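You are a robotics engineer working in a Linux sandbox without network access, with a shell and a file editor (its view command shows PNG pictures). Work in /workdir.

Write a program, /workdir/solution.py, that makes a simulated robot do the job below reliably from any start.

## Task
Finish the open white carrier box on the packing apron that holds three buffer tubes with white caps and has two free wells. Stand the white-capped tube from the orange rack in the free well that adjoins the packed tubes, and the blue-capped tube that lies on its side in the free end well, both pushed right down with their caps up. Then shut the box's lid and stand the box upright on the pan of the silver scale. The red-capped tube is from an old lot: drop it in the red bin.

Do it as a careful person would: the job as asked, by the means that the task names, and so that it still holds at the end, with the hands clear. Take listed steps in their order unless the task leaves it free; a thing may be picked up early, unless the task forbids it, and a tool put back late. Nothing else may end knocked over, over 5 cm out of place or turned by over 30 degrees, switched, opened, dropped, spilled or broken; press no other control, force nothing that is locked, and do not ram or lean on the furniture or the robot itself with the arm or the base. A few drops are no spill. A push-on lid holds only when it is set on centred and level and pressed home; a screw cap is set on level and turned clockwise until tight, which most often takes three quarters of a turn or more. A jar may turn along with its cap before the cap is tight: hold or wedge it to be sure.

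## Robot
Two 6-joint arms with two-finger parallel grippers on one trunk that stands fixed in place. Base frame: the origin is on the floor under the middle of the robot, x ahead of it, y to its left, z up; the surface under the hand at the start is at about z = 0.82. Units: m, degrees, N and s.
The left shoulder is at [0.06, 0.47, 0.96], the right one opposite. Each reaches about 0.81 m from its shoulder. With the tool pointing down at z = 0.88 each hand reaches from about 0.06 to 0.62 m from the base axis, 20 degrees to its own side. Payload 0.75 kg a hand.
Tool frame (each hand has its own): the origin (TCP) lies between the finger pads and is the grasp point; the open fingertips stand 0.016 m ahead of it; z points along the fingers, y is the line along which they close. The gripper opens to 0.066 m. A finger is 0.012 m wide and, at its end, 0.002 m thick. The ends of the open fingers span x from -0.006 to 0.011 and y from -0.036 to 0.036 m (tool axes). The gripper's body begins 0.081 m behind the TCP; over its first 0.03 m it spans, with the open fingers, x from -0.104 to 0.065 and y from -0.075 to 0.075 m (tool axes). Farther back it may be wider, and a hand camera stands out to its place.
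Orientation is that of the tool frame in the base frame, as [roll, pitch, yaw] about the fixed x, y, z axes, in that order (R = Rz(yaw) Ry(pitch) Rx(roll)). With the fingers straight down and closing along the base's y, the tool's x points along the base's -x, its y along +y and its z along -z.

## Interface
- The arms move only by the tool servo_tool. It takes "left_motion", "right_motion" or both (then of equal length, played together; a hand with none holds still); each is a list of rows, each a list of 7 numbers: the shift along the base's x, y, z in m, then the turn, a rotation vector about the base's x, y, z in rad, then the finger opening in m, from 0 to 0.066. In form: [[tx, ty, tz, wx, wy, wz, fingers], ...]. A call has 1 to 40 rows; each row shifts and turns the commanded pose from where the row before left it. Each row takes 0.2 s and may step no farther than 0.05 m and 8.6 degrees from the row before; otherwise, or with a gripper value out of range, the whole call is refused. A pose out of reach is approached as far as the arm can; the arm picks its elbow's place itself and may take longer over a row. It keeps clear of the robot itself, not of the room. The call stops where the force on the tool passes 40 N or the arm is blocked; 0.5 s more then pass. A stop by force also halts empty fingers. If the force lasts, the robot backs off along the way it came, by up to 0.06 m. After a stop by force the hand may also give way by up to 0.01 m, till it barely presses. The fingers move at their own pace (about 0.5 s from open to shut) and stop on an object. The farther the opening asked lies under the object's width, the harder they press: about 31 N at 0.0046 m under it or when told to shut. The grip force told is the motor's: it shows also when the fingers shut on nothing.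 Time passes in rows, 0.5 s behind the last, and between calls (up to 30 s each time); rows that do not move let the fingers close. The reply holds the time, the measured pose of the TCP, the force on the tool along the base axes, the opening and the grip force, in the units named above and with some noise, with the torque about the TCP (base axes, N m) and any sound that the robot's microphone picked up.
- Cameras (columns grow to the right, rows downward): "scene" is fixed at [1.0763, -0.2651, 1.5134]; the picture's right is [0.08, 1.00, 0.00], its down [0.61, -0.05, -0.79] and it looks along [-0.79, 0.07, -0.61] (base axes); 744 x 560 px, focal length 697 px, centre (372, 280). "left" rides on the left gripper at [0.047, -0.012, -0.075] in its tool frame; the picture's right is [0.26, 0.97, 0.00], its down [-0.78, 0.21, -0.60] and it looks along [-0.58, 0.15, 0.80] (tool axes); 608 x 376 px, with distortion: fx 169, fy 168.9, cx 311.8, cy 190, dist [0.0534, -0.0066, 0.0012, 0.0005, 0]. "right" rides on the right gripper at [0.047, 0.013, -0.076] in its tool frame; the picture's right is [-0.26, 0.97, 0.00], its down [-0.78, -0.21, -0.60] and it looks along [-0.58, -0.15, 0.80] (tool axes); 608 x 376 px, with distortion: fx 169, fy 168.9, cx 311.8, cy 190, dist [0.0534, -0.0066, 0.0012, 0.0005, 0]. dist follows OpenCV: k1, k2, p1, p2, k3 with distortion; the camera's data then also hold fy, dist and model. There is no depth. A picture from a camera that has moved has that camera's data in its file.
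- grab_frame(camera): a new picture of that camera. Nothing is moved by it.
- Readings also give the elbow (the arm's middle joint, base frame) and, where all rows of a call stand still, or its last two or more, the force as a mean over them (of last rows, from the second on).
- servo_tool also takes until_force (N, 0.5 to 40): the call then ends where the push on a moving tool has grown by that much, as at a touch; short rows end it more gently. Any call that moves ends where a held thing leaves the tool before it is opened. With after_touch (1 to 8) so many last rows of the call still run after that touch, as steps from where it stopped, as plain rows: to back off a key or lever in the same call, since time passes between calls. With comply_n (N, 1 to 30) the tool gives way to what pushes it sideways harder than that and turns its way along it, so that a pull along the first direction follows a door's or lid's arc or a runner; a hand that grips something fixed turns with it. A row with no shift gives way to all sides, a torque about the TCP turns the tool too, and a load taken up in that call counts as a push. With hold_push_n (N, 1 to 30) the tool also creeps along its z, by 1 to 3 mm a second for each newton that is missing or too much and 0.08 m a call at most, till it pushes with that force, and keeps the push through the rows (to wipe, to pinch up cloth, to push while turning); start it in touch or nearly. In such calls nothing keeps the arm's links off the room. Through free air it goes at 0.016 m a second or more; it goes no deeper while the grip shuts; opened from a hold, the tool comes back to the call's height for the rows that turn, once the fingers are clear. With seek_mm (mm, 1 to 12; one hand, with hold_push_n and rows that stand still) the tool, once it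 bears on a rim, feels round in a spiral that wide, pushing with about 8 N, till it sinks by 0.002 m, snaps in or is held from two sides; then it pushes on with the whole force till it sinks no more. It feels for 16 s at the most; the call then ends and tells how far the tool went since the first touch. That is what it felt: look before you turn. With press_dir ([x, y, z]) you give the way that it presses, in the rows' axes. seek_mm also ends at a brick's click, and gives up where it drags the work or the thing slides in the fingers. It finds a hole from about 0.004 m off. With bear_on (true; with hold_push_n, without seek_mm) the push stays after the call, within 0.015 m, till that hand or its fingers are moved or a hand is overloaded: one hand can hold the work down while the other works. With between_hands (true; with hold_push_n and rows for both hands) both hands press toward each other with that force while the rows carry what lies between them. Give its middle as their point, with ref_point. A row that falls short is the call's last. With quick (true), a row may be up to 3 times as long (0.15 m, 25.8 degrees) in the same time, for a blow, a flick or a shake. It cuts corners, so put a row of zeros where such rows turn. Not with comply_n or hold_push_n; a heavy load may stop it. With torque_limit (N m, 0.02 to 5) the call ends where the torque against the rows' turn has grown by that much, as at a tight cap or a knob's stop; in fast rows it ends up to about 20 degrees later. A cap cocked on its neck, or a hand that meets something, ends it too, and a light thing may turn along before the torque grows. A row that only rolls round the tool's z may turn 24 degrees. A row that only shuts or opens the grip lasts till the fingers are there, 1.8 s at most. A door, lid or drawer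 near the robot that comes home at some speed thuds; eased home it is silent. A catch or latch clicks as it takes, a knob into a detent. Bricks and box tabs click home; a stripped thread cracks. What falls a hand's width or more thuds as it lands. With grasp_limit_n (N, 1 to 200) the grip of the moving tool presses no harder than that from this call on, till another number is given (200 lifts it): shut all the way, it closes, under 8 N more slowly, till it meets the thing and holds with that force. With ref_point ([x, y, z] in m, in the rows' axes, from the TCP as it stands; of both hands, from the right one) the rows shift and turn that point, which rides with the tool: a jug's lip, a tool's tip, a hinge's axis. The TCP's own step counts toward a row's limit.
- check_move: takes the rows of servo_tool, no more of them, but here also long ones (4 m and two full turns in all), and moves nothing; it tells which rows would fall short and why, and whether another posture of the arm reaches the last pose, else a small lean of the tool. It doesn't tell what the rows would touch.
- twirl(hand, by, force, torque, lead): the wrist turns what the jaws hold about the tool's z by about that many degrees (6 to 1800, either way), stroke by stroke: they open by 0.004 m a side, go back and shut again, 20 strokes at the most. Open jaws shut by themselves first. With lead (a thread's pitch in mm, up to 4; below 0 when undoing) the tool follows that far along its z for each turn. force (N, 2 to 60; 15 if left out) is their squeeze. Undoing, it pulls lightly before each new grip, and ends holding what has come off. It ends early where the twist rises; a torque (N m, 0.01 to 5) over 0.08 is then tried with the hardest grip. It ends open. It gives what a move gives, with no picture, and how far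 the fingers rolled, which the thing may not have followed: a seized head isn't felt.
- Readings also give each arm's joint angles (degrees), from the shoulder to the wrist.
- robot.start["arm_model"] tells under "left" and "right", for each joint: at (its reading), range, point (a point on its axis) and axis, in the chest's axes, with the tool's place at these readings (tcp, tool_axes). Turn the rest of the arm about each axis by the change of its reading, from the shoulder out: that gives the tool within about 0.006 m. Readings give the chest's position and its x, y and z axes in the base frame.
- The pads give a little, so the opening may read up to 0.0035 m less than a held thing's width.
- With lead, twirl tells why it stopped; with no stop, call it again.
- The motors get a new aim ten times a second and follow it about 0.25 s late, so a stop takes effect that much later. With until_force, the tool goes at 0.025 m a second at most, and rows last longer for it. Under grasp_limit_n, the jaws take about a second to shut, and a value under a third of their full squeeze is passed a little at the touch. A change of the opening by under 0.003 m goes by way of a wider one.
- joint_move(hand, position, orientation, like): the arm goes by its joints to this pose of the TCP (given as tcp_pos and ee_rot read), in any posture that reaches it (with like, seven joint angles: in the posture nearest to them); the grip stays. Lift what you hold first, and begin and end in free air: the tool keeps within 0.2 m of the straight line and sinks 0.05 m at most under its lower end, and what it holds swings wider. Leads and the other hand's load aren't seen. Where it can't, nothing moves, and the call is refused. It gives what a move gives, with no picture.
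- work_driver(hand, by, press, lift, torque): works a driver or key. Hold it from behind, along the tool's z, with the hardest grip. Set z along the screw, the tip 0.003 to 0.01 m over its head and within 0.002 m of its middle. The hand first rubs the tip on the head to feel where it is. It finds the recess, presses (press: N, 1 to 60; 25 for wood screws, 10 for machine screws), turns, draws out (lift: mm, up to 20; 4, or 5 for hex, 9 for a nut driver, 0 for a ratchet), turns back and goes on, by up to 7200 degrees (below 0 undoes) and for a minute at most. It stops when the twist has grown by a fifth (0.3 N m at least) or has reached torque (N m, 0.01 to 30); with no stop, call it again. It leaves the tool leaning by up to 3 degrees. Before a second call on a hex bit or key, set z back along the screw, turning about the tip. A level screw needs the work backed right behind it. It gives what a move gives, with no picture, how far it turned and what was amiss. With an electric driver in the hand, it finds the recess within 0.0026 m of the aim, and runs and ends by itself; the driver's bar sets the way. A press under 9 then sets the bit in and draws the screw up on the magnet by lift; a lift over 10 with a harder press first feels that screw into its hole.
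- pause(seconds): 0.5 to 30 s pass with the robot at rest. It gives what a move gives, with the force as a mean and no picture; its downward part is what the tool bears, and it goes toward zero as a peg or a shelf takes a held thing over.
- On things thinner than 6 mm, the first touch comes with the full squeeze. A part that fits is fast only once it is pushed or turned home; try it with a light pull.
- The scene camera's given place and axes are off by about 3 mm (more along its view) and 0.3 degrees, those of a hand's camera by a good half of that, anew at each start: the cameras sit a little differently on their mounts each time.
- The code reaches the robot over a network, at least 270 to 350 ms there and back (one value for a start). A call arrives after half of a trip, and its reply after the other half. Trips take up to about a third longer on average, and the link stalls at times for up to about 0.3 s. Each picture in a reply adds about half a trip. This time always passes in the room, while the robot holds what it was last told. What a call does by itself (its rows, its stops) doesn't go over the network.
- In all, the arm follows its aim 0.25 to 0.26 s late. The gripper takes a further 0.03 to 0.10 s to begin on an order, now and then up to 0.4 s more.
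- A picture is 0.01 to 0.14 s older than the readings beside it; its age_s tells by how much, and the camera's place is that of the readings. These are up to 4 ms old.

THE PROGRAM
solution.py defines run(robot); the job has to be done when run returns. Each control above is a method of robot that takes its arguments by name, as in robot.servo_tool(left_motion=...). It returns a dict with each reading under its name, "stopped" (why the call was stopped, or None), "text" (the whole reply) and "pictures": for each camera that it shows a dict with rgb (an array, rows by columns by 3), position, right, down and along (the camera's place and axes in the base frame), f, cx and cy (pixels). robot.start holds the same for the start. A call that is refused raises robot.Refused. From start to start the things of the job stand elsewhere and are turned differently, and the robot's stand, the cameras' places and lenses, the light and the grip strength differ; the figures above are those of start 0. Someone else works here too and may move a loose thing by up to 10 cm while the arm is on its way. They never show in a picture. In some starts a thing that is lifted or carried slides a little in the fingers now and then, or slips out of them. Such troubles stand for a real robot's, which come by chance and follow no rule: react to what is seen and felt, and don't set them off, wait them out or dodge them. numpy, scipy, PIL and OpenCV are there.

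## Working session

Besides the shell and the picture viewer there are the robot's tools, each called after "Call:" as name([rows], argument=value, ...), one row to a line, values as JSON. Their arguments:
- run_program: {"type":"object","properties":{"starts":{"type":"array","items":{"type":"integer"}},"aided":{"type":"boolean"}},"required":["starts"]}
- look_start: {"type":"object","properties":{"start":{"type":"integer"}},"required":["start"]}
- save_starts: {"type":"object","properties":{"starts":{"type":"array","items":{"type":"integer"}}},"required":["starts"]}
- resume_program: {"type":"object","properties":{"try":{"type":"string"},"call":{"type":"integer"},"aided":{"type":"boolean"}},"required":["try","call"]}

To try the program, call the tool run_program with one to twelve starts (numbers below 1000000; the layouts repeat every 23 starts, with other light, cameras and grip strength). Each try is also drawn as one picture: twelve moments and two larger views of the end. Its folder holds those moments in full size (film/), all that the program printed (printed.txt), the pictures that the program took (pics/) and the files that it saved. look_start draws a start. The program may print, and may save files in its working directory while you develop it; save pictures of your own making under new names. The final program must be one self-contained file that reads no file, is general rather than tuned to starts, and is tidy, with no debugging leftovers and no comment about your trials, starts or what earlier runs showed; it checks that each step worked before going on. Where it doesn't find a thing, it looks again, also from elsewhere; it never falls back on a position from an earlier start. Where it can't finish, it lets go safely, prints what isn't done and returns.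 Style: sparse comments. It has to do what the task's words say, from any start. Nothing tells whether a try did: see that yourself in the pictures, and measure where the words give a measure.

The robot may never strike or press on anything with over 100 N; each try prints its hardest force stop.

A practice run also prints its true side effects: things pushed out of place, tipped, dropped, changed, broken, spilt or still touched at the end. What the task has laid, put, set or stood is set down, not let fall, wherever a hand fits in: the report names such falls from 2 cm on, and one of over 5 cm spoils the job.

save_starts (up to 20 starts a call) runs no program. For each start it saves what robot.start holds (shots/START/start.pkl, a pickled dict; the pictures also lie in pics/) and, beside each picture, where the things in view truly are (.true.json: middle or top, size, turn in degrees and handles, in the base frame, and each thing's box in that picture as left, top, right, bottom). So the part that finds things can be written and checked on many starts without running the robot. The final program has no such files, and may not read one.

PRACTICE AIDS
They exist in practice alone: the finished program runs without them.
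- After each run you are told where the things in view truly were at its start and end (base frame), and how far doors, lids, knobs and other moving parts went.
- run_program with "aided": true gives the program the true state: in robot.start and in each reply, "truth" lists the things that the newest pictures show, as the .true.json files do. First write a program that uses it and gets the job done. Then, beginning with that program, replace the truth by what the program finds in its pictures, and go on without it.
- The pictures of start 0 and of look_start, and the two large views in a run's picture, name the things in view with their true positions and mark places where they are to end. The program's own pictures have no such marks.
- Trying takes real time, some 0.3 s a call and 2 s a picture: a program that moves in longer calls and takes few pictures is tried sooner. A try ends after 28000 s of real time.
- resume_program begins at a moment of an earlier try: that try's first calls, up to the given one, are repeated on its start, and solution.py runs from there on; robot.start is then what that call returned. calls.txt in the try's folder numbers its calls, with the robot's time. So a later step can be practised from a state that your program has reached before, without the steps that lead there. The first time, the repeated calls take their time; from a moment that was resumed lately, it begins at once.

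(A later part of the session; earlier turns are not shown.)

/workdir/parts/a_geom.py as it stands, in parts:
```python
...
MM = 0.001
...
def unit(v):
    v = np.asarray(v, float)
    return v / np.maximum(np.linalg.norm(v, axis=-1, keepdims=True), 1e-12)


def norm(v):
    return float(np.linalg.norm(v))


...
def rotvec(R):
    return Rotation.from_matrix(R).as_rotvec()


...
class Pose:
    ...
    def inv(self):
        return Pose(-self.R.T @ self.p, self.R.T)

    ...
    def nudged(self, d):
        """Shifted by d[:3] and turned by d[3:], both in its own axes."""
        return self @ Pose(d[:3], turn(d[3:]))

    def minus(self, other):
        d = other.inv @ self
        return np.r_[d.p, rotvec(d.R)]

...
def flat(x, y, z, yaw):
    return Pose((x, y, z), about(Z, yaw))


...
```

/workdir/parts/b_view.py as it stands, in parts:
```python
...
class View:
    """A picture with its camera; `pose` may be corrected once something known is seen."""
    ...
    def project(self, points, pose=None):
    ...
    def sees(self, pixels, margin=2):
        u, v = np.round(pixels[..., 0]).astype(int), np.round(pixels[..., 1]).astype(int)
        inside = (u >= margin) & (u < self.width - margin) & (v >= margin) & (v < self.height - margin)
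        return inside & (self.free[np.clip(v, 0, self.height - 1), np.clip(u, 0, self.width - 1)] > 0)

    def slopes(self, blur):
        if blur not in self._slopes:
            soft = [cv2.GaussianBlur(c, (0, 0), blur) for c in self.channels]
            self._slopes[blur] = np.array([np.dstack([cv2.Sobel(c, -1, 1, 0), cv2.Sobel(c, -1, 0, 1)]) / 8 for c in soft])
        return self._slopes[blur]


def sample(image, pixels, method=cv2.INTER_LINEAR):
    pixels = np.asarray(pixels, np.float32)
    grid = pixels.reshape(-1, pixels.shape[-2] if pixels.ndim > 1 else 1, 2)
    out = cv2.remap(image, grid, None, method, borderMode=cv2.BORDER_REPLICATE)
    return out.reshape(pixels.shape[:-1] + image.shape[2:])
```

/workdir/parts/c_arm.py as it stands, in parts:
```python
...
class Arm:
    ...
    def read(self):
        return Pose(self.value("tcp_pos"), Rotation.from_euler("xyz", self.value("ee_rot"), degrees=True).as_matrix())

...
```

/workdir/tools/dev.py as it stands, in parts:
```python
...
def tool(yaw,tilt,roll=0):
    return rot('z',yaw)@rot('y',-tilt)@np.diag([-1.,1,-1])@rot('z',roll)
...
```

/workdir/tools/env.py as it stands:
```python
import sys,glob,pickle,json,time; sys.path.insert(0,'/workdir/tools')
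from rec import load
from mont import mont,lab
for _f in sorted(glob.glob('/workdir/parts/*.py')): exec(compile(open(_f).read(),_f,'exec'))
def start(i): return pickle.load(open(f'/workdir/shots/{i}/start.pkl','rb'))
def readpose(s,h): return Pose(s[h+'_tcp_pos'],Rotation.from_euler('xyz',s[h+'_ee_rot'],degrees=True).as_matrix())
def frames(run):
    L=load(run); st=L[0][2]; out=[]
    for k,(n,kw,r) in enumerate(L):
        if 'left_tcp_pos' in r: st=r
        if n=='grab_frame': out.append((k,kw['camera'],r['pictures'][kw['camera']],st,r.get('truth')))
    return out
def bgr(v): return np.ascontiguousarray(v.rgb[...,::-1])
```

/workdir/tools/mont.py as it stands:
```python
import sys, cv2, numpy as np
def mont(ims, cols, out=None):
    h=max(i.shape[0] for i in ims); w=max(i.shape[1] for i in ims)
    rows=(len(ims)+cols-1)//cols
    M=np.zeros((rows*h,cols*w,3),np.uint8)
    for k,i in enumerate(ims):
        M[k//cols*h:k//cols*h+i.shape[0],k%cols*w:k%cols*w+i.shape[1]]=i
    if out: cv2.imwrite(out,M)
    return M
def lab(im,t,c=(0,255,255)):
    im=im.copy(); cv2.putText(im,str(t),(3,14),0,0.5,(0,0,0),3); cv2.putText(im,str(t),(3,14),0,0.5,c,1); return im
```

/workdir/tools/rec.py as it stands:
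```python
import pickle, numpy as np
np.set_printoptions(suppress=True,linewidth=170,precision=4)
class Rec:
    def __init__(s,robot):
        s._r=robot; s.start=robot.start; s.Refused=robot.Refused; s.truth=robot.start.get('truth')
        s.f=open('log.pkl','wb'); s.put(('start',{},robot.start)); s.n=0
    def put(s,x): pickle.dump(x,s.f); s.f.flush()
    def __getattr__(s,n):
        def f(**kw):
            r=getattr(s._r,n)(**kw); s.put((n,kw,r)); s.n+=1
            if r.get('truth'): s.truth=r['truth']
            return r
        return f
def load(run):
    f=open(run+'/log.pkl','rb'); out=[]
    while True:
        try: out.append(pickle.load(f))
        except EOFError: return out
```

View /workdir/v/a.png

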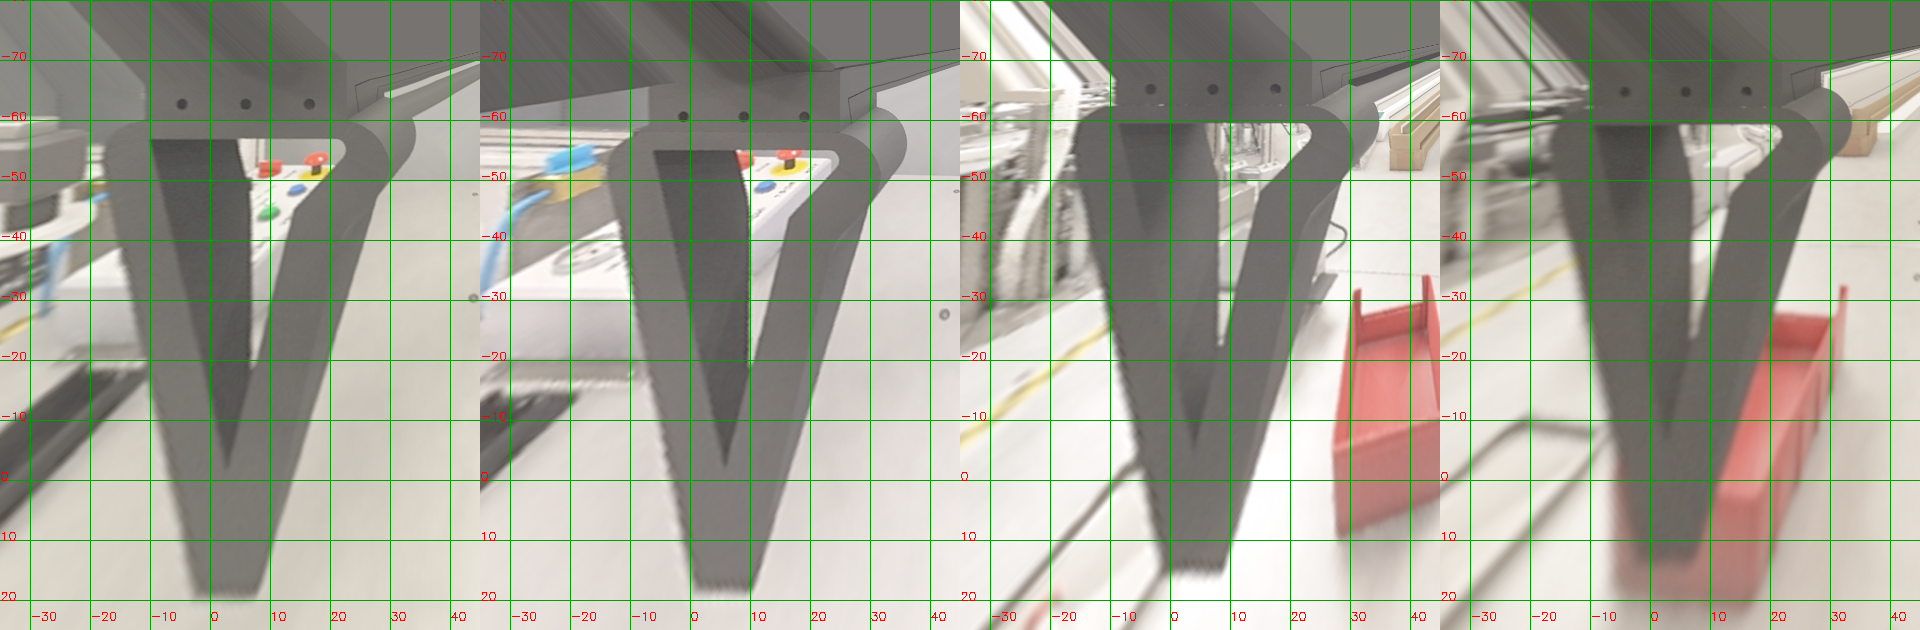

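```bash
cd /workdir; cat > parts/b_zfit.py <<'E'


# ---------------------------------------------------------------- fitting shapes to edges
# An edge sample is a row: point, tangent, direction of its brighter side (or 0), channel, weight.

def edge_rows(points, tangents, bright=None, channel=GREY, weight=1.0):
    rows = np.zeros((len(points), 11))
    rows[:, :3], rows[:, 3:6], rows[:, 9:] = points, unit(tangents), (channel, weight)
    if bright is not None:
        rows[:, 6:9] = bright
    return rows


def segment(a, b, *look, step=2.5 * MM, **more):
    a, b = np.asarray(a, float), np.asarray(b, float)
    n = max(2, round(norm(b - a) / step))
    return edge_rows(a + np.outer((np.arange(n) + 0.5) / n, b - a), b - a, *look, **more)


def ring(centre, radius, outward=0, n=16, **look):
    """A level circle; outward is 1 if it is brighter outside, -1 if inside."""
    a = np.arange(n) * 2 * np.pi / n
    spokes = np.c_[np.cos(a), np.sin(a), 0 * a]
    return edge_rows(centre + radius * spokes, np.cross(Z, spokes), outward * spokes, **look)


def clear_of_plates(rows, eye, plates):
    """The samples that no plate (corner, side, side) hides from the eye."""
    sight, keep = eye - rows[:, :3], np.ones(len(rows), bool)
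    for corner, u, v in plates:
        n = np.cross(u, v)
        s = (corner - rows[:, :3]) @ n / (sight @ n + 1e-18)
        hit = rows[:, :3] + s[:, None] * sight - corner
        a, b = hit @ u / (u @ u), hit @ v / (v @ v)
        keep &= ~((s * np.linalg.norm(sight, axis=1) > 1.5 * MM) & (s < 1) & (a > 0) & (a < 1) & (b > 0) & (b < 1))
    return rows[keep]


def in_picture(view, pose, rows):
    """Pixels, picture normals and polarities of the samples that are in sight."""
    at = view.project(pose @ rows[:, :3])
    along = view.project(pose @ (rows[:, :3] + 0.2 * MM * rows[:, 3:6])) - at
    normal = unit(along[:, ::-1] * (-1, 1))
    toward = view.project(pose @ (rows[:, :3] + 0.2 * MM * rows[:, 6:9])) - at
    polarity = np.sign((toward * normal).sum(1))
    ahead = (view.pose.inv @ (pose @ rows[:, :3]))[:, 2] > 0.015
    keep = view.sees(at, 3) & ahead
    return rows[keep], at[keep], normal[keep], polarity[keep]


def pixel_jacobian(view, pose, points):
    base = view.project(pose @ points)
    return np.stack([(view.project(pose.nudged(1e-5 * e) @ points) - base) / 1e-5 for e in np.eye(6)], -1)


def find_edges(view, rows, at, normal, polarity, reach):
    """Offset along the normal of the likeliest edge near each sample, and its strength (0 to 1)."""
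    steps = np.arange(-reach - 1.5, reach + 1.6, 0.5)
    profile = np.zeros((len(rows), len(steps)), np.float32)
    tangent = normal[:, ::-1] * (1, -1)
    for channel in np.unique(rows[:, 9]).astype(int):
        m = rows[:, 9] == channel
        line = at[m, None] + steps[:, None] * normal[m, None]
        profile[m] = sum(sample(view.channels[channel], line + s * tangent[m, None], cv2.INTER_CUBIC) for s in (-1, 0, 1)) / 3
    slope = profile[:, 2:] - profile[:, :-2]
    slope = np.where(polarity[:, None] == 0, np.abs(slope), slope * polarity[:, None])
    left, mid, right, steps = slope[:, :-2], slope[:, 1:-1], slope[:, 2:], steps[2:-2]
    strength = np.maximum(mid, 0) / (np.abs(mid) + 0.03)
    merit = np.where((mid >= left) & (mid >= right), np.sqrt(np.maximum(mid, 0)), 0) * np.exp(-(steps / reach) ** 2)
    i, best = np.arange(len(rows)), merit.argmax(1)
    l, m, r = left[i, best], mid[i, best], right[i, best]
    offset = steps[best] + 0.25 * np.clip((l - r) / np.minimum(l - 2 * m + r, -1e-6), -1, 1)
    return offset, np.where(merit[i, best] > 0, strength[i, best], 0)


class Fit:
    def __init__(self, pose, cov, score, seen, cost):
        self.pose, self.cov, self.score, self.seen, self.cost = pose, cov, score, seen, cost
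        self.merit = score - 0.006 * cost


def fit(shape, views, prior, cov, begin=None, reaches=(4, 3, 2, 1.5, 1.5)):
    """Moves a shape from its prior pose onto the edges in the views."""
    pose, known = begin or prior, np.linalg.inv(cov)
    for reach in reaches:
        J, offsets, weights, wanted = [np.zeros((0, 6))], [[]], [[]], 1e-9
        for view in views:
            rows, at, normal, polarity = in_picture(view, pose, shape(pose.inv @ view.pose.p))
            if len(rows):
                offset, strength = find_edges(view, rows, at, normal, polarity, reach)
                J.append(np.einsum("ni,nij->nj", normal, pixel_jacobian(view, pose, rows[:, :3])))
                offsets.append(offset)
                weights.append(strength * rows[:, 10])
                wanted += rows[:, 10].sum()
        J, offsets, weights = np.vstack(J), np.concatenate(offsets), np.concatenate(weights)
        d, pull = np.zeros(6), prior.minus(pose)
        for width in np.linspace(reach, 0.3 * reach, 4):
            w = weights / (1 + ((offsets - J @ d) / width) ** 2) ** 2
            info = J.T @ (w[:, None] * J) + known
            d = np.linalg.solve(info, J.T @ (w * offsets) + known @ pull)
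        pose = pose.nudged(d)
    score = (weights * np.exp(-((offsets - J @ d) / 0.9) ** 2)).sum() / max(wanted, 12)
    away = pose.minus(prior)
    return Fit(pose, np.linalg.inv(info), score, wanted, away @ known @ away)


def search(shape, views, prior, cov, tries=4000, keep=8):
    """Like fit, but first tries poses from all over the prior."""
    unitless = np.random.default_rng(0).standard_normal((tries, 6)) * np.linspace(0, 1.3, tries)[:, None] ** 0.3
    nudges = unitless @ np.linalg.cholesky(cov).T
    scores, places, total = np.zeros(tries), [np.zeros((tries, 1, 2))], 1e-9
    for view in views:
        rows, at, normal, polarity = in_picture(view, prior, shape(prior.inv @ view.pose.p))
        if not len(rows):
            continue
        moved = np.einsum("kij,nj->kni", Rotation.from_rotvec(nudges[:, 3:]).as_matrix(), rows[:, :3])
        pixels = view.project(prior @ (moved + nudges[:, None, :3]))
        u = np.clip(np.round(pixels[..., 0]).astype(int), 0, view.width - 1)
        v = np.clip(np.round(pixels[..., 1]).astype(int), 0, view.height - 1)
        slope = view.slopes(1.3)[rows[:, 9].astype(int), v, u] * view.free[v, u, None]
        across = (slope * normal).sum(-1)
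        across = np.where(polarity == 0, np.abs(across), across * polarity)
        scores += np.maximum(across / (np.linalg.norm(slope, axis=-1) + 0.015), 0) ** 2 @ rows[:, 10]
        total += rows[:, 10].sum()
        places.append(pixels[:, ::max(1, len(rows) // 12)])
    scores, places = scores / total - 0.002 * (unitless ** 2).sum(1), np.concatenate(places, 1)
    fits = [fit(shape, views, prior, cov)]
    for _ in range(keep):
        best = scores.argmax()
        fits.append(fit(shape, views, prior, cov, prior.nudged(nudges[best])))
        scores[np.linalg.norm(places - places[best], axis=-1).max(1) < 3.5] = -9
    best = max(fits, key=lambda f: f.merit)
    return max(best, fit(shape, views, prior, cov, best.pose, (3, 2, 1.5, 1.5)), key=lambda f: f.merit)


def spread(shift, degrees):
    """Covariance of a pose in its own axes."""
    return np.diag(np.r_[np.ones(3) * shift, np.radians(np.ones(3) * degrees)] ** 2 + 1e-12)


def carried(cov, source, target):
    """The covariance of a frame's error, as it shows at another frame that is rigid with it."""
    d = target.inv @ source
    A = np.block([[d.R, np.cross(d.p, d.R.T).T], [np.zeros((3, 3)), d.R]])
    return A @ cov @ A.T
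E
cat > parts/b_zshapes.py <<'E'


# ---------------------------------------------------------------- the things
# The carrier's frame: origin under its middle, x toward the hinge, y toward the packed end.

BOX_X, BOX_Y, BOX_TOP, CARD = 11 * MM, 40 * MM, 51 * MM, 0.6 * MM
PITCH, WELL_FLOOR, WELL_MOUTH = 15 * MM, 2 * MM, 27 * MM
LID, FLAP = 22 * MM, 9 * MM
TUBE, CAP, CAP_R, BODY_R = 47 * MM, 9 * MM, 6.5 * MM, 5.25 * MM
STRIPE = (32 * MM, 1.8 * MM, 31 * MM)


def lid_axes(lid):
    a = np.radians(lid)
    return np.array([-np.cos(a), 0, np.sin(a)]), np.array([-np.sin(a), 0, -np.cos(a)])


def box_plates(lid):
    a, b, h = BOX_X - CARD / 2, BOX_Y - CARD / 2, BOX_TOP
    out, inward = lid_axes(lid)
    hinge = np.array([BOX_X, -b, h])
    return [(np.array([-a, -b, 0]), 2 * b * Y, h * Z), (np.array([a, -b, 0]), 2 * b * Y, h * Z),
            (np.array([-a, -b, 0]), 2 * a * X, h * Z), (np.array([-a, b, 0]), 2 * a * X, h * Z),
            (hinge, 2 * b * Y, LID * out), (hinge + LID * out, 2 * b * Y, FLAP * inward)]


def box_shape(tubes=3, lid=120.0):
    a, b, h, c = BOX_X, BOX_Y, BOX_TOP, CARD
    level, thick, reach = STRIPE
    top = WELL_FLOOR + TUBE
    rim = [segment((c - a, c - b, h), (c - a, b - c, h), -X)]
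    rim += [segment((c - a, s * (b - c), h), (a - c, s * (b - c), h), s * Y, step=1.5 * MM) for s in (-1, 1)]
    caps = [ring((0, (2 - i) * PITCH, top), 6.2 * MM, -1, 14) for i in range(min(tubes, 4))]
    stripe = [segment((-a, -reach, level + s * thick / 2), (-a, reach, level + s * thick / 2), -s * Z, BLUE, 0.7)
              for s in (-1, 1)]

    def shape(eye):
        front, back, ends = eye[0] < -a, eye[0] > a, [eye[1] < -b, eye[1] > b]
        parts = (rim + caps if lid > 45 else []) + (stripe if eye[0] < -a - 0.25 * norm(eye - level * Z) else [])
        for sx, side in ((-1, front), (1, back)):
            if side:
                parts.append(segment((sx * a, -b, 0), (sx * a, b, 0), weight=0.6))
            for sy, end in zip((-1, 1), ends):
                if side or end:
                    parts.append(segment((sx * a, sy * b, 0), (sx * a, sy * b, h), weight=0.7))
        for sy, end in zip((-1, 1), ends):
            if end:
                parts.append(segment((-a, sy * b, 0), (a, sy * b, 0), weight=0.6))
        out, _ = lid_axes(lid)
        corners = [np.array([a, s * b, h]) for s in (-1, 1)]
        parts += [segment(p, p + LID * out, weight=0.4) for p in corners]
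        parts.append(segment(corners[0] + LID * out, corners[1] + LID * out, weight=0.4))
        if lid <= 45 or back:
            parts.append(segment(*corners, weight=0.4))
        return clear_of_plates(np.vstack(parts), eye, box_plates(lid))

    return shape


# A finger's inner face in the tool's x and z, and its thickness there.
FINGER = np.array([[-2, 16, 2], [8.5, 16, 2], [19, -20, 12], [30, -52, 19], [26, -60, 19], [-16, -60, 19],
                   [-17, -52, 19], [-10, -20, 12]]) * MM


def finger_corners(width, side):
    x, z, thick = FINGER.T
    return np.vstack([np.c_[x, side * (width / 2 + t), z] for t in (0 * thick, thick)])


def hide(view, points, margin=3):
    hull = cv2.convexHull(np.round(view.project(points)).astype(np.int32))
    cv2.fillConvexPoly(view.free, hull, 0)
    cv2.polylines(view.free, [hull], True, 0, 2 * margin + 1)
E
cat >> tools/env.py <<'E'
def overlay(v,items,k=4,pad=25,size=None):
    """items: (shape,pose,colour)"""
    pts=[(in_picture(v,p,s(p.inv@v.pose.p))[1],c) for s,p,c in items]
    allp=np.vstack([p for p,c in pts]+[np.zeros((0,2))])
    if not len(allp): allp=np.array([[300,180.]])
    c=(allp.min(0)+allp.max(0))/2; half=(allp.max(0)-allp.min(0)).max()/2+pad
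    size=size or 480; k=size/(2*half)
    M=np.array([[k,0,size/2-k*c[0]],[0,k,size/2-k*c[1]]])
    im=cv2.warpAffine(bgr(v),M,(size,size),flags=cv2.INTER_CUBIC)
    for p,col in pts:
        for u in p: cv2.circle(im,tuple(np.round((M@[*u,1])*16).astype(int)),20,col,-1,cv2.LINE_AA,4)
    return im
def tlist(T): return T['things'] if isinstance(T,dict) else T
def truebox(T):
    t=[t for t in tlist(T) if t['name']=='carrier box' and abs(t['foot_top_z'][0]-.826)>.002 and t['centre'][0]<.52][0]
    return flat(*t['centre'][:2],t['foot_top_z'][0],t['yaw']+90)
E
cat > t.py <<'E'
exec(open('/workdir/tools/env.py').read())
ims=[]
for run in ('runs/006_start0','runs/006_start3'):
  B=truebox(load(run)[0][2]['truth'])
  for k,h,p,st,_ in frames(run)[:10]:
    v=View(p); tool=readpose(st,h)
    for s in (-1,1): hide(v,tool@finger_corners(st[h+'_grip_width'],s))
    t=time.time(); f=search(box_shape(),[v],B,carried(spread(.005,3.5),tool,B)+spread(.002,.5))
    true=B@f.pose.inv@tool
    print(run[-2:],k,h,'score %.2f cost %.1f'%(f.score,f.cost),'dp',((true.p-tool.p)*1e3).round(1),'dw base',np.degrees(rotvec(true.R@tool.R.T)).round(1),'tool',np.degrees(true.minus(tool)[3:]).round(1),'sd',(np.sqrt(np.diag(f.cov))*([1e3]*3+[57]*3)).round(2),'%.2fs'%(time.time()-t))
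    ims.append(lab(overlay(v,[(box_shape(),f.pose,(0,0,255))],size=400,pad=12),k))
mont(ims[:10]+ims[15:],5,'v/a.png')
E
python3 t.py
```

```text
t0 2 left score 0.64 cost 1.3 dp [0.8 3.3 3.1] dw base [1.7 0.4 2.1] tool [-1.7  0.4 -2.1] sd [0.38 0.52 0.88 0.72 0.45 0.4 ] 1.44s
t0 4 left score 0.65 cost 1.2 dp [2.  3.1 1.5] dw base [1.4 0.9 2.3] tool [-1.3  1.4 -2.1] sd [0.28 0.4  0.46 0.58 0.34 0.31] 1.06s
t0 6 left score 0.61 cost 1.9 dp [3.7 3.1 4.4] dw base [-0.8 -0.7  2.4] tool [-1.2 -0.7 -2.2] sd [0.5  0.43 0.33 0.54 0.38 0.57] 0.99s
t0 8 left score 0.68 cost 2.4 dp [3.6 2.1 5.8] dw base [-1.7 -1.3  1.9] tool [-0.8 -1.3 -2.4] sd [0.68 0.35 0.25 0.43 0.53 0.62] 1.06s
t0 11 left score 0.66 cost 0.8 dp [-2.3  1.8  2.1] dw base [-0.   2.3  0.1] tool [ 1.7  0.3 -1.5] sd [0.45 1.54 0.76 0.44 0.4  0.38] 1.16s
t0 13 left score 0.72 cost 0.8 dp [ 0.6  2.9 -2.8] dw base [-0.1  1.6  0.9] tool [ 0.1 -1.  -1.6] sd [0.5  1.04 0.98 0.51 0.47 0.39] 1.03s
t0 16 right score 0.65 cost 5.1 dp [-0.1  4.3 -0.2] dw base [-3.5 -4.7  4.9] tool [ 0.8 -0.8 -7.5] sd [1.12 1.33 1.1  0.9  0.77 0.62] 1.06s
t0 18 right score 0.63 cost 6.1 dp [-0.1  6.1  3.2] dw base [-4.3 -4.4  4.6] tool [ 1.  -1.2 -7.6] sd [0.65 0.44 0.38 0.38 0.55 0.37] 1.10s
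t0 22 right score 0.60 cost 6.1 dp [0.1 6.7 3.3] dw base [-4.4 -4.   4.6] tool [ 0.9 -0.8 -7.4] sd [0.4  0.26 0.29 0.24 0.37 0.3 ] 1.15s
t0 31 right score 0.78 cost 9.4 dp [-0.3 10.   7.9] dw base [-3.7 -4.9  4.2] tool [-0.9 -2.3 -7. ] sd [0.79 0.45 0.29 0.38 0.55 0.51] 0.97s
t3 2 left score 0.56 cost 0.7 dp [ 1.2 -1.2  0.9] dw base [ 2.4 -0.9 -1.1] tool [-2.4 -0.9  1.1] sd [0.48 0.58 0.92 0.79 0.55 0.48] 1.24s
t3 4 left score 0.55 cost 1.7 dp [-0.9  2.7 -1. ] dw base [-0.6 -3.5 -2.2] tool [-0.2 -3.5  2.2] sd [0.36 0.46 0.52 0.65 0.4  0.38] 1.26s
t3 6 left score 0.54 cost 1.9 dp [ 1.  -4.8  2.9] dw base [ 1.4 -2.8 -1.3] tool [-0.1 -2.8  1.9] sd [0.51 0.46 0.32 0.58 0.38 0.73] 1.27s
t3 8 left score 0.57 cost 2.7 dp [ 2.8 -6.6  4.1] dw base [ 0.8 -1.2 -1.9] tool [ 1.2 -1.2  1.7] sd [0.85 0.5  0.32 0.56 0.6  0.85] 0.90s
t3 11 left score 0.59 cost 1.8 dp [-4.8  3.  -1.5] dw base [ 1.7 -0.2 -2.2] tool [0.9 1.7 2. ] sd [0.54 1.41 0.67 0.47 0.48 0.4 ] 1.08s
t3 13 left score 0.62 cost 1.1 dp [-1.9 -3.1 -0.9] dw base [ 1.6 -1.2 -1.9] tool [-0.7 -0.5  2.6] sd [0.69 1.16 1.11 0.58 0.61 0.48] 1.03s
t3 16 right score 0.52 cost 5.0 dp [ 3.  -8.9 -4.6] dw base [-3.2 -2.1 -0.5] tool [ 3.1  0.8 -2.2] sd [0.71 1.07 0.95 0.63 0.56 0.41] 1.00s
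t3 18 right score 0.43 cost 3.4 dp [ 4.2  0.9 -2.3] dw base [-2.  -5.2 -0.6] tool [ 3.6 -3.1 -2.8] sd [0.45 0.7  0.48 0.72 0.42 0.61] 1.15s
t3 22 right score 0.39 cost 7.7 dp [ 2.9 -5.2 -0.5] dw base [-0.2 -8.8  1.2] tool [ 2.9 -7.  -4.5] sd [0.47 0.67 0.44 0.48 0.44 0.54] 1.28s
t3 31 right score 0.32 cost 6.7 dp [ 9.  -3.6  7.5] dw base [-1.2 -3.8 -2.3] tool [ 3.5 -2.6 -1.4] sd [1.89 1.13 0.74 0.82 1.01 1.08] 0.97s
```

View /workdir/v/a.png

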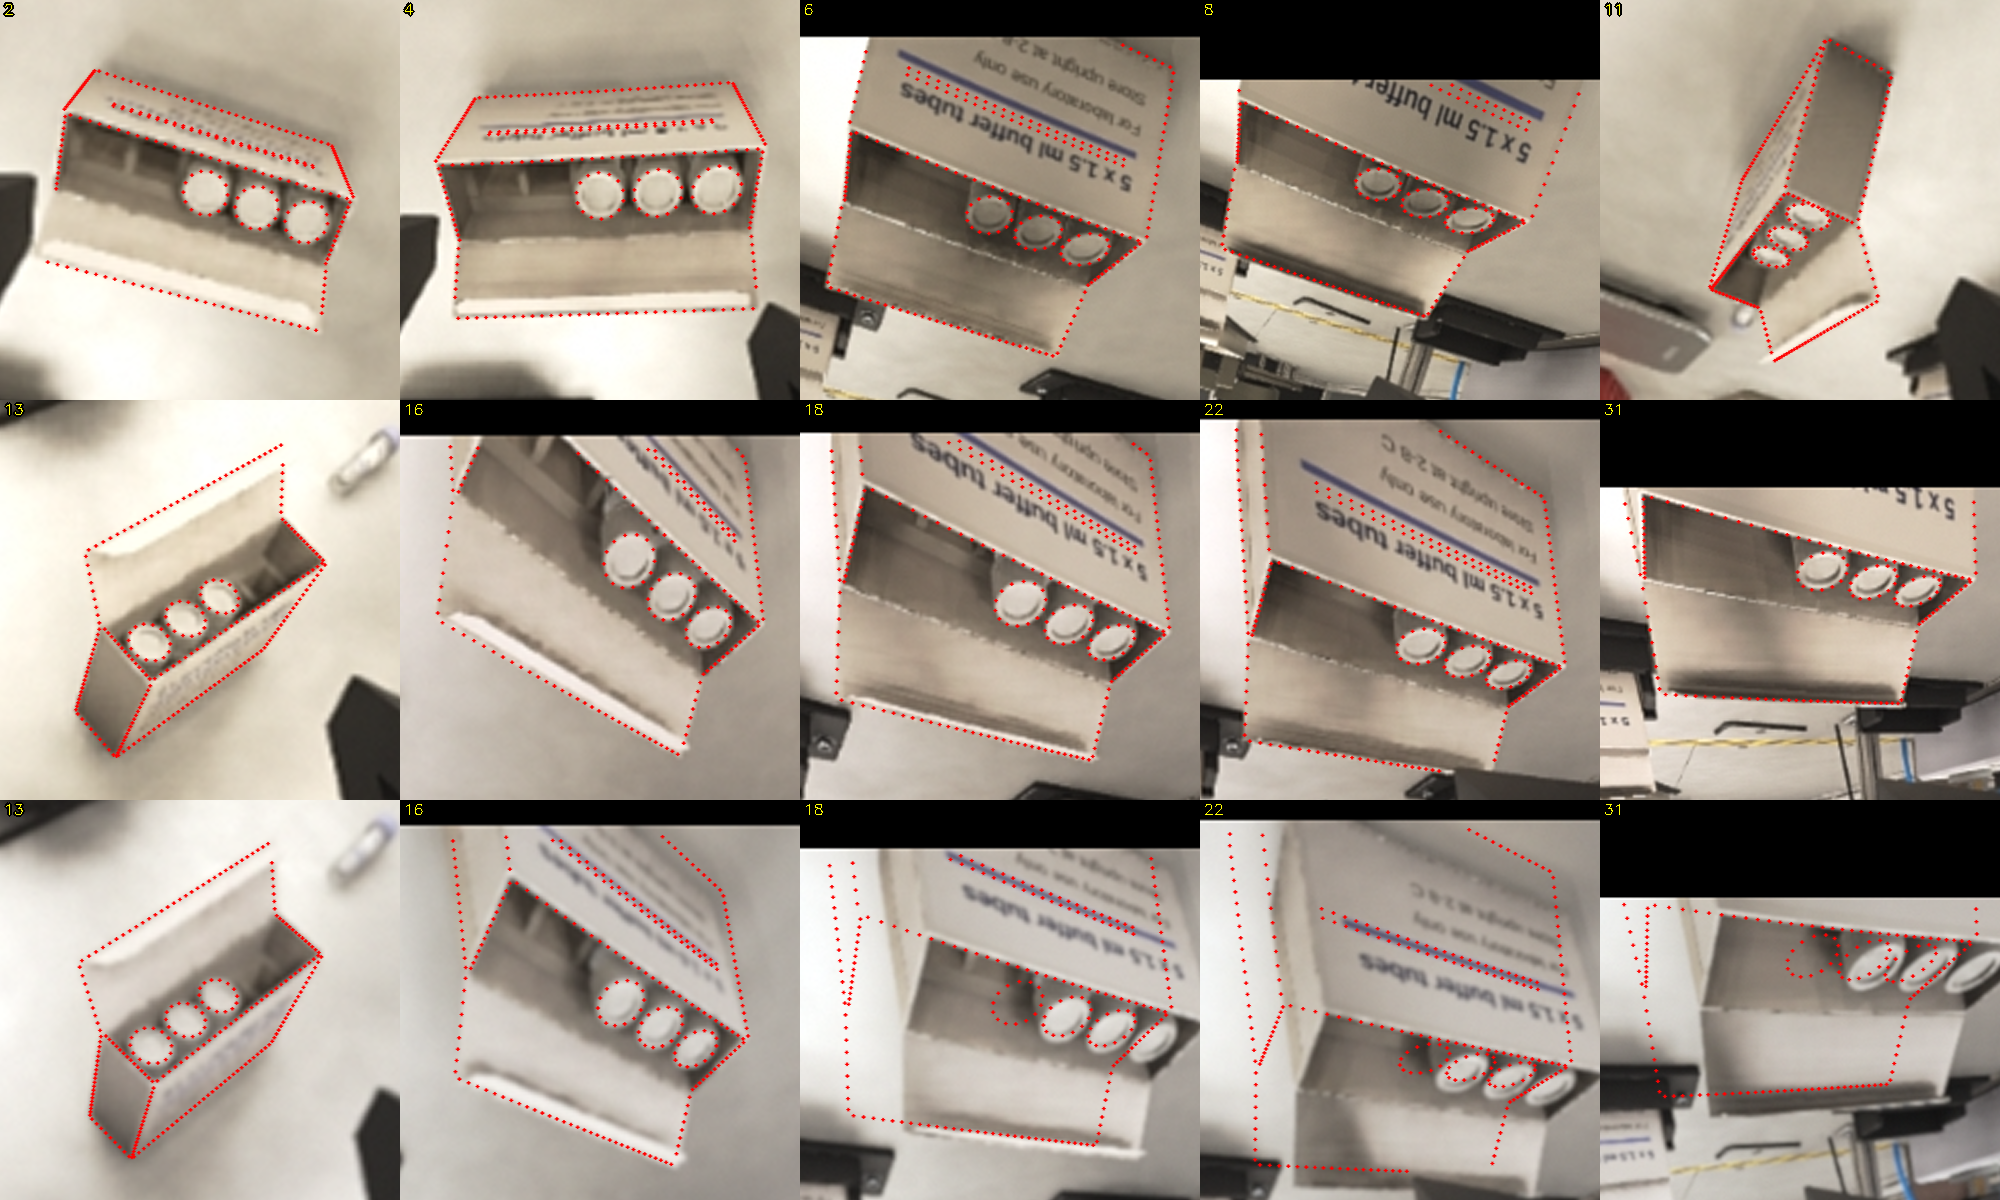

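```bash
cd /workdir; python3 - <<'E'
s=open('parts/b_zfit.py').read()
a=s.index('def search('); b=s.index('def spread(')
s=s[:a]+'''def agreement(view, rows, pixels, normal, polarity, blur):
    """How well the picture's slopes suit the samples, for many trial placings at once."""
    u = np.clip(pixels[..., 0] + 0.5, 0, view.width - 1).astype(int)
    v = np.clip(pixels[..., 1] + 0.5, 0, view.height - 1).astype(int)
    slope = view.slopes(blur)[rows[:, 9].astype(int), v, u]
    across = slope[..., 0] * normal[:, 0] + slope[..., 1] * normal[:, 1]
    across = np.where(polarity == 0, np.abs(across), np.maximum(across * polarity, 0))
    return across ** 2 @ rows[:, 10]


def search(shape, views, prior, cov, tries=16000, keep=6):
    """Like fit, but first tries poses from all over the prior."""
    random, root, known = np.random.default_rng(0), np.linalg.cholesky(cov), np.linalg.inv(cov)
    sights = [(view, *in_picture(view, prior, shape(prior.inv @ view.pose.p))) for view in views]
    sights = [(view, *[a[::1 + len(a) // 130] for a in rest]) for view, *rest in sights if len(rest[0])]
    if not sights:
        return Fit(prior, cov, 0.0, 0.0, 0.0)
    J = np.concatenate([pixel_jacobian(view, prior, rows[:, :3]) for view, rows, *_ in sights]).reshape(-1, 6)
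    motion = J.T @ J / len(J)

    def rate(nudges, blur):
        turns, total = Rotation.from_rotvec(nudges[:, 3:]).as_matrix(), 0
        for view, rows, _, normal, polarity in sights:
            pixels = view.project(prior @ (rows[:, :3] @ turns.transpose(0, 2, 1) + nudges[:, None, :3]))
            total += agreement(view, rows, pixels, normal, polarity, blur)
        return total / sum(s[1][:, 10].sum() for s in sights) - 0.002 * (nudges @ known * nudges).sum(1)

    def peaks(nudges, scores, n, apart):
        found = []
        while len(found) < n and scores.max() > -9:
            found.append(nudges[scores.argmax()])
            d = nudges - found[-1]
            scores = np.where((d @ motion * d).sum(1) < apart ** 2, -9, scores)
        return np.array(found)

    nudges = random.standard_normal((tries, 6)) @ root.T * 1.15
    nudges = peaks(nudges, np.concatenate([rate(part, 2.0) for part in np.array_split(nudges, 8)]), 5 * keep, 3)
    for size in (1.2, 0.6):
        near = np.linalg.cholesky(np.linalg.inv(motion / size ** 2 + 4 * known))
        trials = nudges[:, None] + np.vstack([np.zeros(6), random.standard_normal((60, 6)) @ near.T])
        scores = rate(trials.reshape(-1, 6), 1.2).reshape(len(nudges), -1)
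        nudges = trials[np.arange(len(nudges)), scores.argmax(1)]
    fits = [fit(shape, views, prior, cov, prior.nudged(d), (3, 2, 1.5)) for d in peaks(nudges, scores.max(1), keep, 2)]
    best = max(fits, key=lambda f: f.merit)
    return fit(shape, views, prior, cov, best.pose, (2.5, 2, 1.5, 1.5))


'''+s[b:]
open('parts/b_zfit.py','w').write(s)
s=open('parts/b_view.py').read()
a=s.index('    def slopes('); b=s.index('def sample(')
s=s[:a]+'''    def slopes(self, blur):
        """Each channel's slope, scaled toward unit length where it is strong."""
        if blur not in self._slopes:
            soft = [cv2.GaussianBlur(c, (0, 0), blur) for c in self.channels]
            slope = np.array([np.dstack([cv2.Sobel(c, -1, 1, 0), cv2.Sobel(c, -1, 0, 1)]) / 8 for c in soft])
            size = np.linalg.norm(slope, axis=-1, keepdims=True)
            self._slopes[blur] = slope / (size + 0.02 / blur) * self.free[..., None]
        return self._slopes[blur]


'''+s[b:]
open('parts/b_view.py','w').write(s)
E
sed -i 's/^STRIPE = .*/STRIPE = (28.7 * MM, 1.8 * MM, 32 * MM)/' parts/b_zshapes.py
cat > t.py <<'E'
exec(open('/workdir/tools/env.py').read())
ims=[];F={}
for run in ('runs/006_start0','runs/006_start3'):
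  B=truebox(load(run)[0][2]['truth'])
  for k,h,p,st,_ in frames(run)[:10]:
    v=View(p); tool=readpose(st,h)
    for s in (-1,1): hide(v,tool@finger_corners(st[h+'_grip_width'],s))
    t=time.time(); f=search(box_shape(),[v],B,carried(spread(.007,4),tool,B)+spread(.002,.5))
    true=B@f.pose.inv@tool; F[run[-1],k]=(v,f.pose)
    print(run[-2:],k,h,'score %.2f cost %.1f'%(f.score,f.cost),'dp',((true.p-tool.p)*1e3).round(1),'dw base',np.degrees(rotvec(true.R@tool.R.T)).round(1),'tool',np.degrees(true.minus(tool)[3:]).round(1),'%.2fs'%(time.time()-t))
def rect(key,o,u,w,ur,wr,k=6):
    v,P=F[key]; b,a=np.mgrid[wr[1]*k:wr[0]*k:-1,ur[0]*k:ur[1]*k]/k*MM
    im=sample(bgr(v),v.project(P@(np.array(o)*MM+a[...,None]*u+b[...,None]*w)),cv2.INTER_CUBIC); im=(255*(im/255.)**.8).astype(np.uint8)
    for z in range(wr[0],wr[1],10): y=(wr[1]-z)*k; cv2.line(im,(0,y),(2000,y),(0,160,0),1); cv2.putText(im,str(z),(0,y),0,.4,(0,0,255))
    for x in range(ur[0],ur[1],10): xx=(x-ur[0])*k; cv2.line(im,(xx,0),(xx,2000),(0,160,0),1); cv2.putText(im,str(x),(xx,12),0,.4,(0,0,255))
    return im
ims=[rect(('0',22),(-11,0,0),Y,Z,(-50,50),(-10,60)),rect(('0',6),(-11,0,0),Y,Z,(-50,50),(-10,60)),rect(('0',11),(0,40,0),X,Z,(-30,40),(10,80)),
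 rect(('0',16),(0,0,27),Y,X,(-50,10),(-20,20),10),rect(('0',2),(0,0,27),Y,X,(-50,10),(-20,20),10),rect(('0',13),(0,0,27),Y,X,(-50,10),(-20,20),10)]
o,i=lid_axes(120); 
ims+=[rect(k,(np.array([11,0,51])+o*22),Y,i,(-50,50),(-10,20)) for k in (('0',2),('0',16),('0',13))]
mont(ims,3,'v/a.png')
E
python3 t.py
```

```text
t0 2 left score 0.74 cost 0.9 dp [0.8 3.4 3.2] dw base [1.7 0.4 2.1] tool [-1.7  0.4 -2.1] 1.22s
t0 4 left score 0.65 cost 3.1 dp [6.  6.4 0.8] dw base [-1.4  5.   1. ] tool [ 2.9  4.2 -1.5] 0.99s
t0 6 left score 0.77 cost 1.2 dp [3.6 3.2 4.4] dw base [-0.8 -0.7  2.4] tool [-1.2 -0.7 -2.3] 1.22s
t0 8 left score 0.75 cost 1.4 dp [4.  2.1 5.9] dw base [-1.7 -0.8  1.8] tool [-0.7 -0.8 -2.4] 1.05s
t0 11 left score 0.66 cost 0.5 dp [-2.3  1.7  2. ] dw base [-0.1  2.2  0.1] tool [ 1.7  0.3 -1.4] 1.12s
t0 13 left score 0.72 cost 0.6 dp [ 0.7  3.  -3.1] dw base [-0.2  1.6  0.8] tool [ 0.1 -0.9 -1.6] 1.07s
t0 16 right score 0.69 cost 4.1 dp [0.  6.  1.8] dw base [-4.6 -4.1  4.4] tool [ 1.4  0.4 -7.5] 0.77s
t0 18 right score 0.77 cost 4.4 dp [-0.   6.3  3.3] dw base [-4.4 -4.3  4.6] tool [ 1.  -1.  -7.5] 0.62s
t0 22 right score 0.75 cost 4.6 dp [-0.   6.7  3.3] dw base [-4.4 -4.2  4.7] tool [ 1.  -1.  -7.6] 0.69s
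t0 31 right score 0.78 cost 6.2 dp [-0.3 10.1  8. ] dw base [-3.8 -4.9  4.2] tool [-0.8 -2.3 -7.1] 1.16s
t3 2 left score 0.54 cost 0.6 dp [ 1.2 -1.3  0.9] dw base [ 2.5 -0.9 -1.1] tool [-2.5 -0.9  1.1] 0.96s
t3 4 left score 0.56 cost 0.4 dp [ 1.5 -0.5 -0.3] dw base [ 2.1 -0.6 -1.1] tool [-2.   0.2  1.5] 1.92s
t3 6 left score 0.68 cost 1.1 dp [ 1.6 -4.6  3.1] dw base [ 1.2 -2.  -1.3] tool [ 0.1 -2.   1.8] 0.88s
t3 8 left score 0.67 cost 1.6 dp [ 3.1 -6.8  4. ] dw base [ 1.  -1.1 -1.6] tool [ 0.9 -1.1  1.7] 0.93s
t3 11 left score 0.59 cost 1.1 dp [-4.9  3.  -1.4] dw base [ 1.7 -0.2 -2.2] tool [0.9 1.7 2. ] 1.20s
t3 13 left score 0.62 cost 0.8 dp [-1.9 -3.2 -1.1] dw base [ 1.6 -1.3 -1.9] tool [-0.7 -0.4  2.7] 1.12s
t3 16 right score 0.57 cost 4.6 dp [10.  -9.4 -4.2] dw base [-2.9  2.  -0.4] tool [ 0.7  3.5 -0.1] 1.25s
t3 18 right score 0.64 cost 6.5 dp [ 12.6 -11.8  -5.4] dw base [-2.2  1.2 -0.7] tool [ 1.3  2.2 -0.3] 1.00s
t3 22 right score 0.63 cost 6.8 dp [ 13.3 -11.4  -5.2] dw base [-2.4  1.4 -1. ] tool [ 1.5  2.5 -0.1] 0.92s
t3 31 right score 0.68 cost 12.5 dp [ 21.3 -13.4  -1.4] dw base [-1.5 -0.7 -2.7] tool [ 3.2  0.2 -0.1] 0.95s
```

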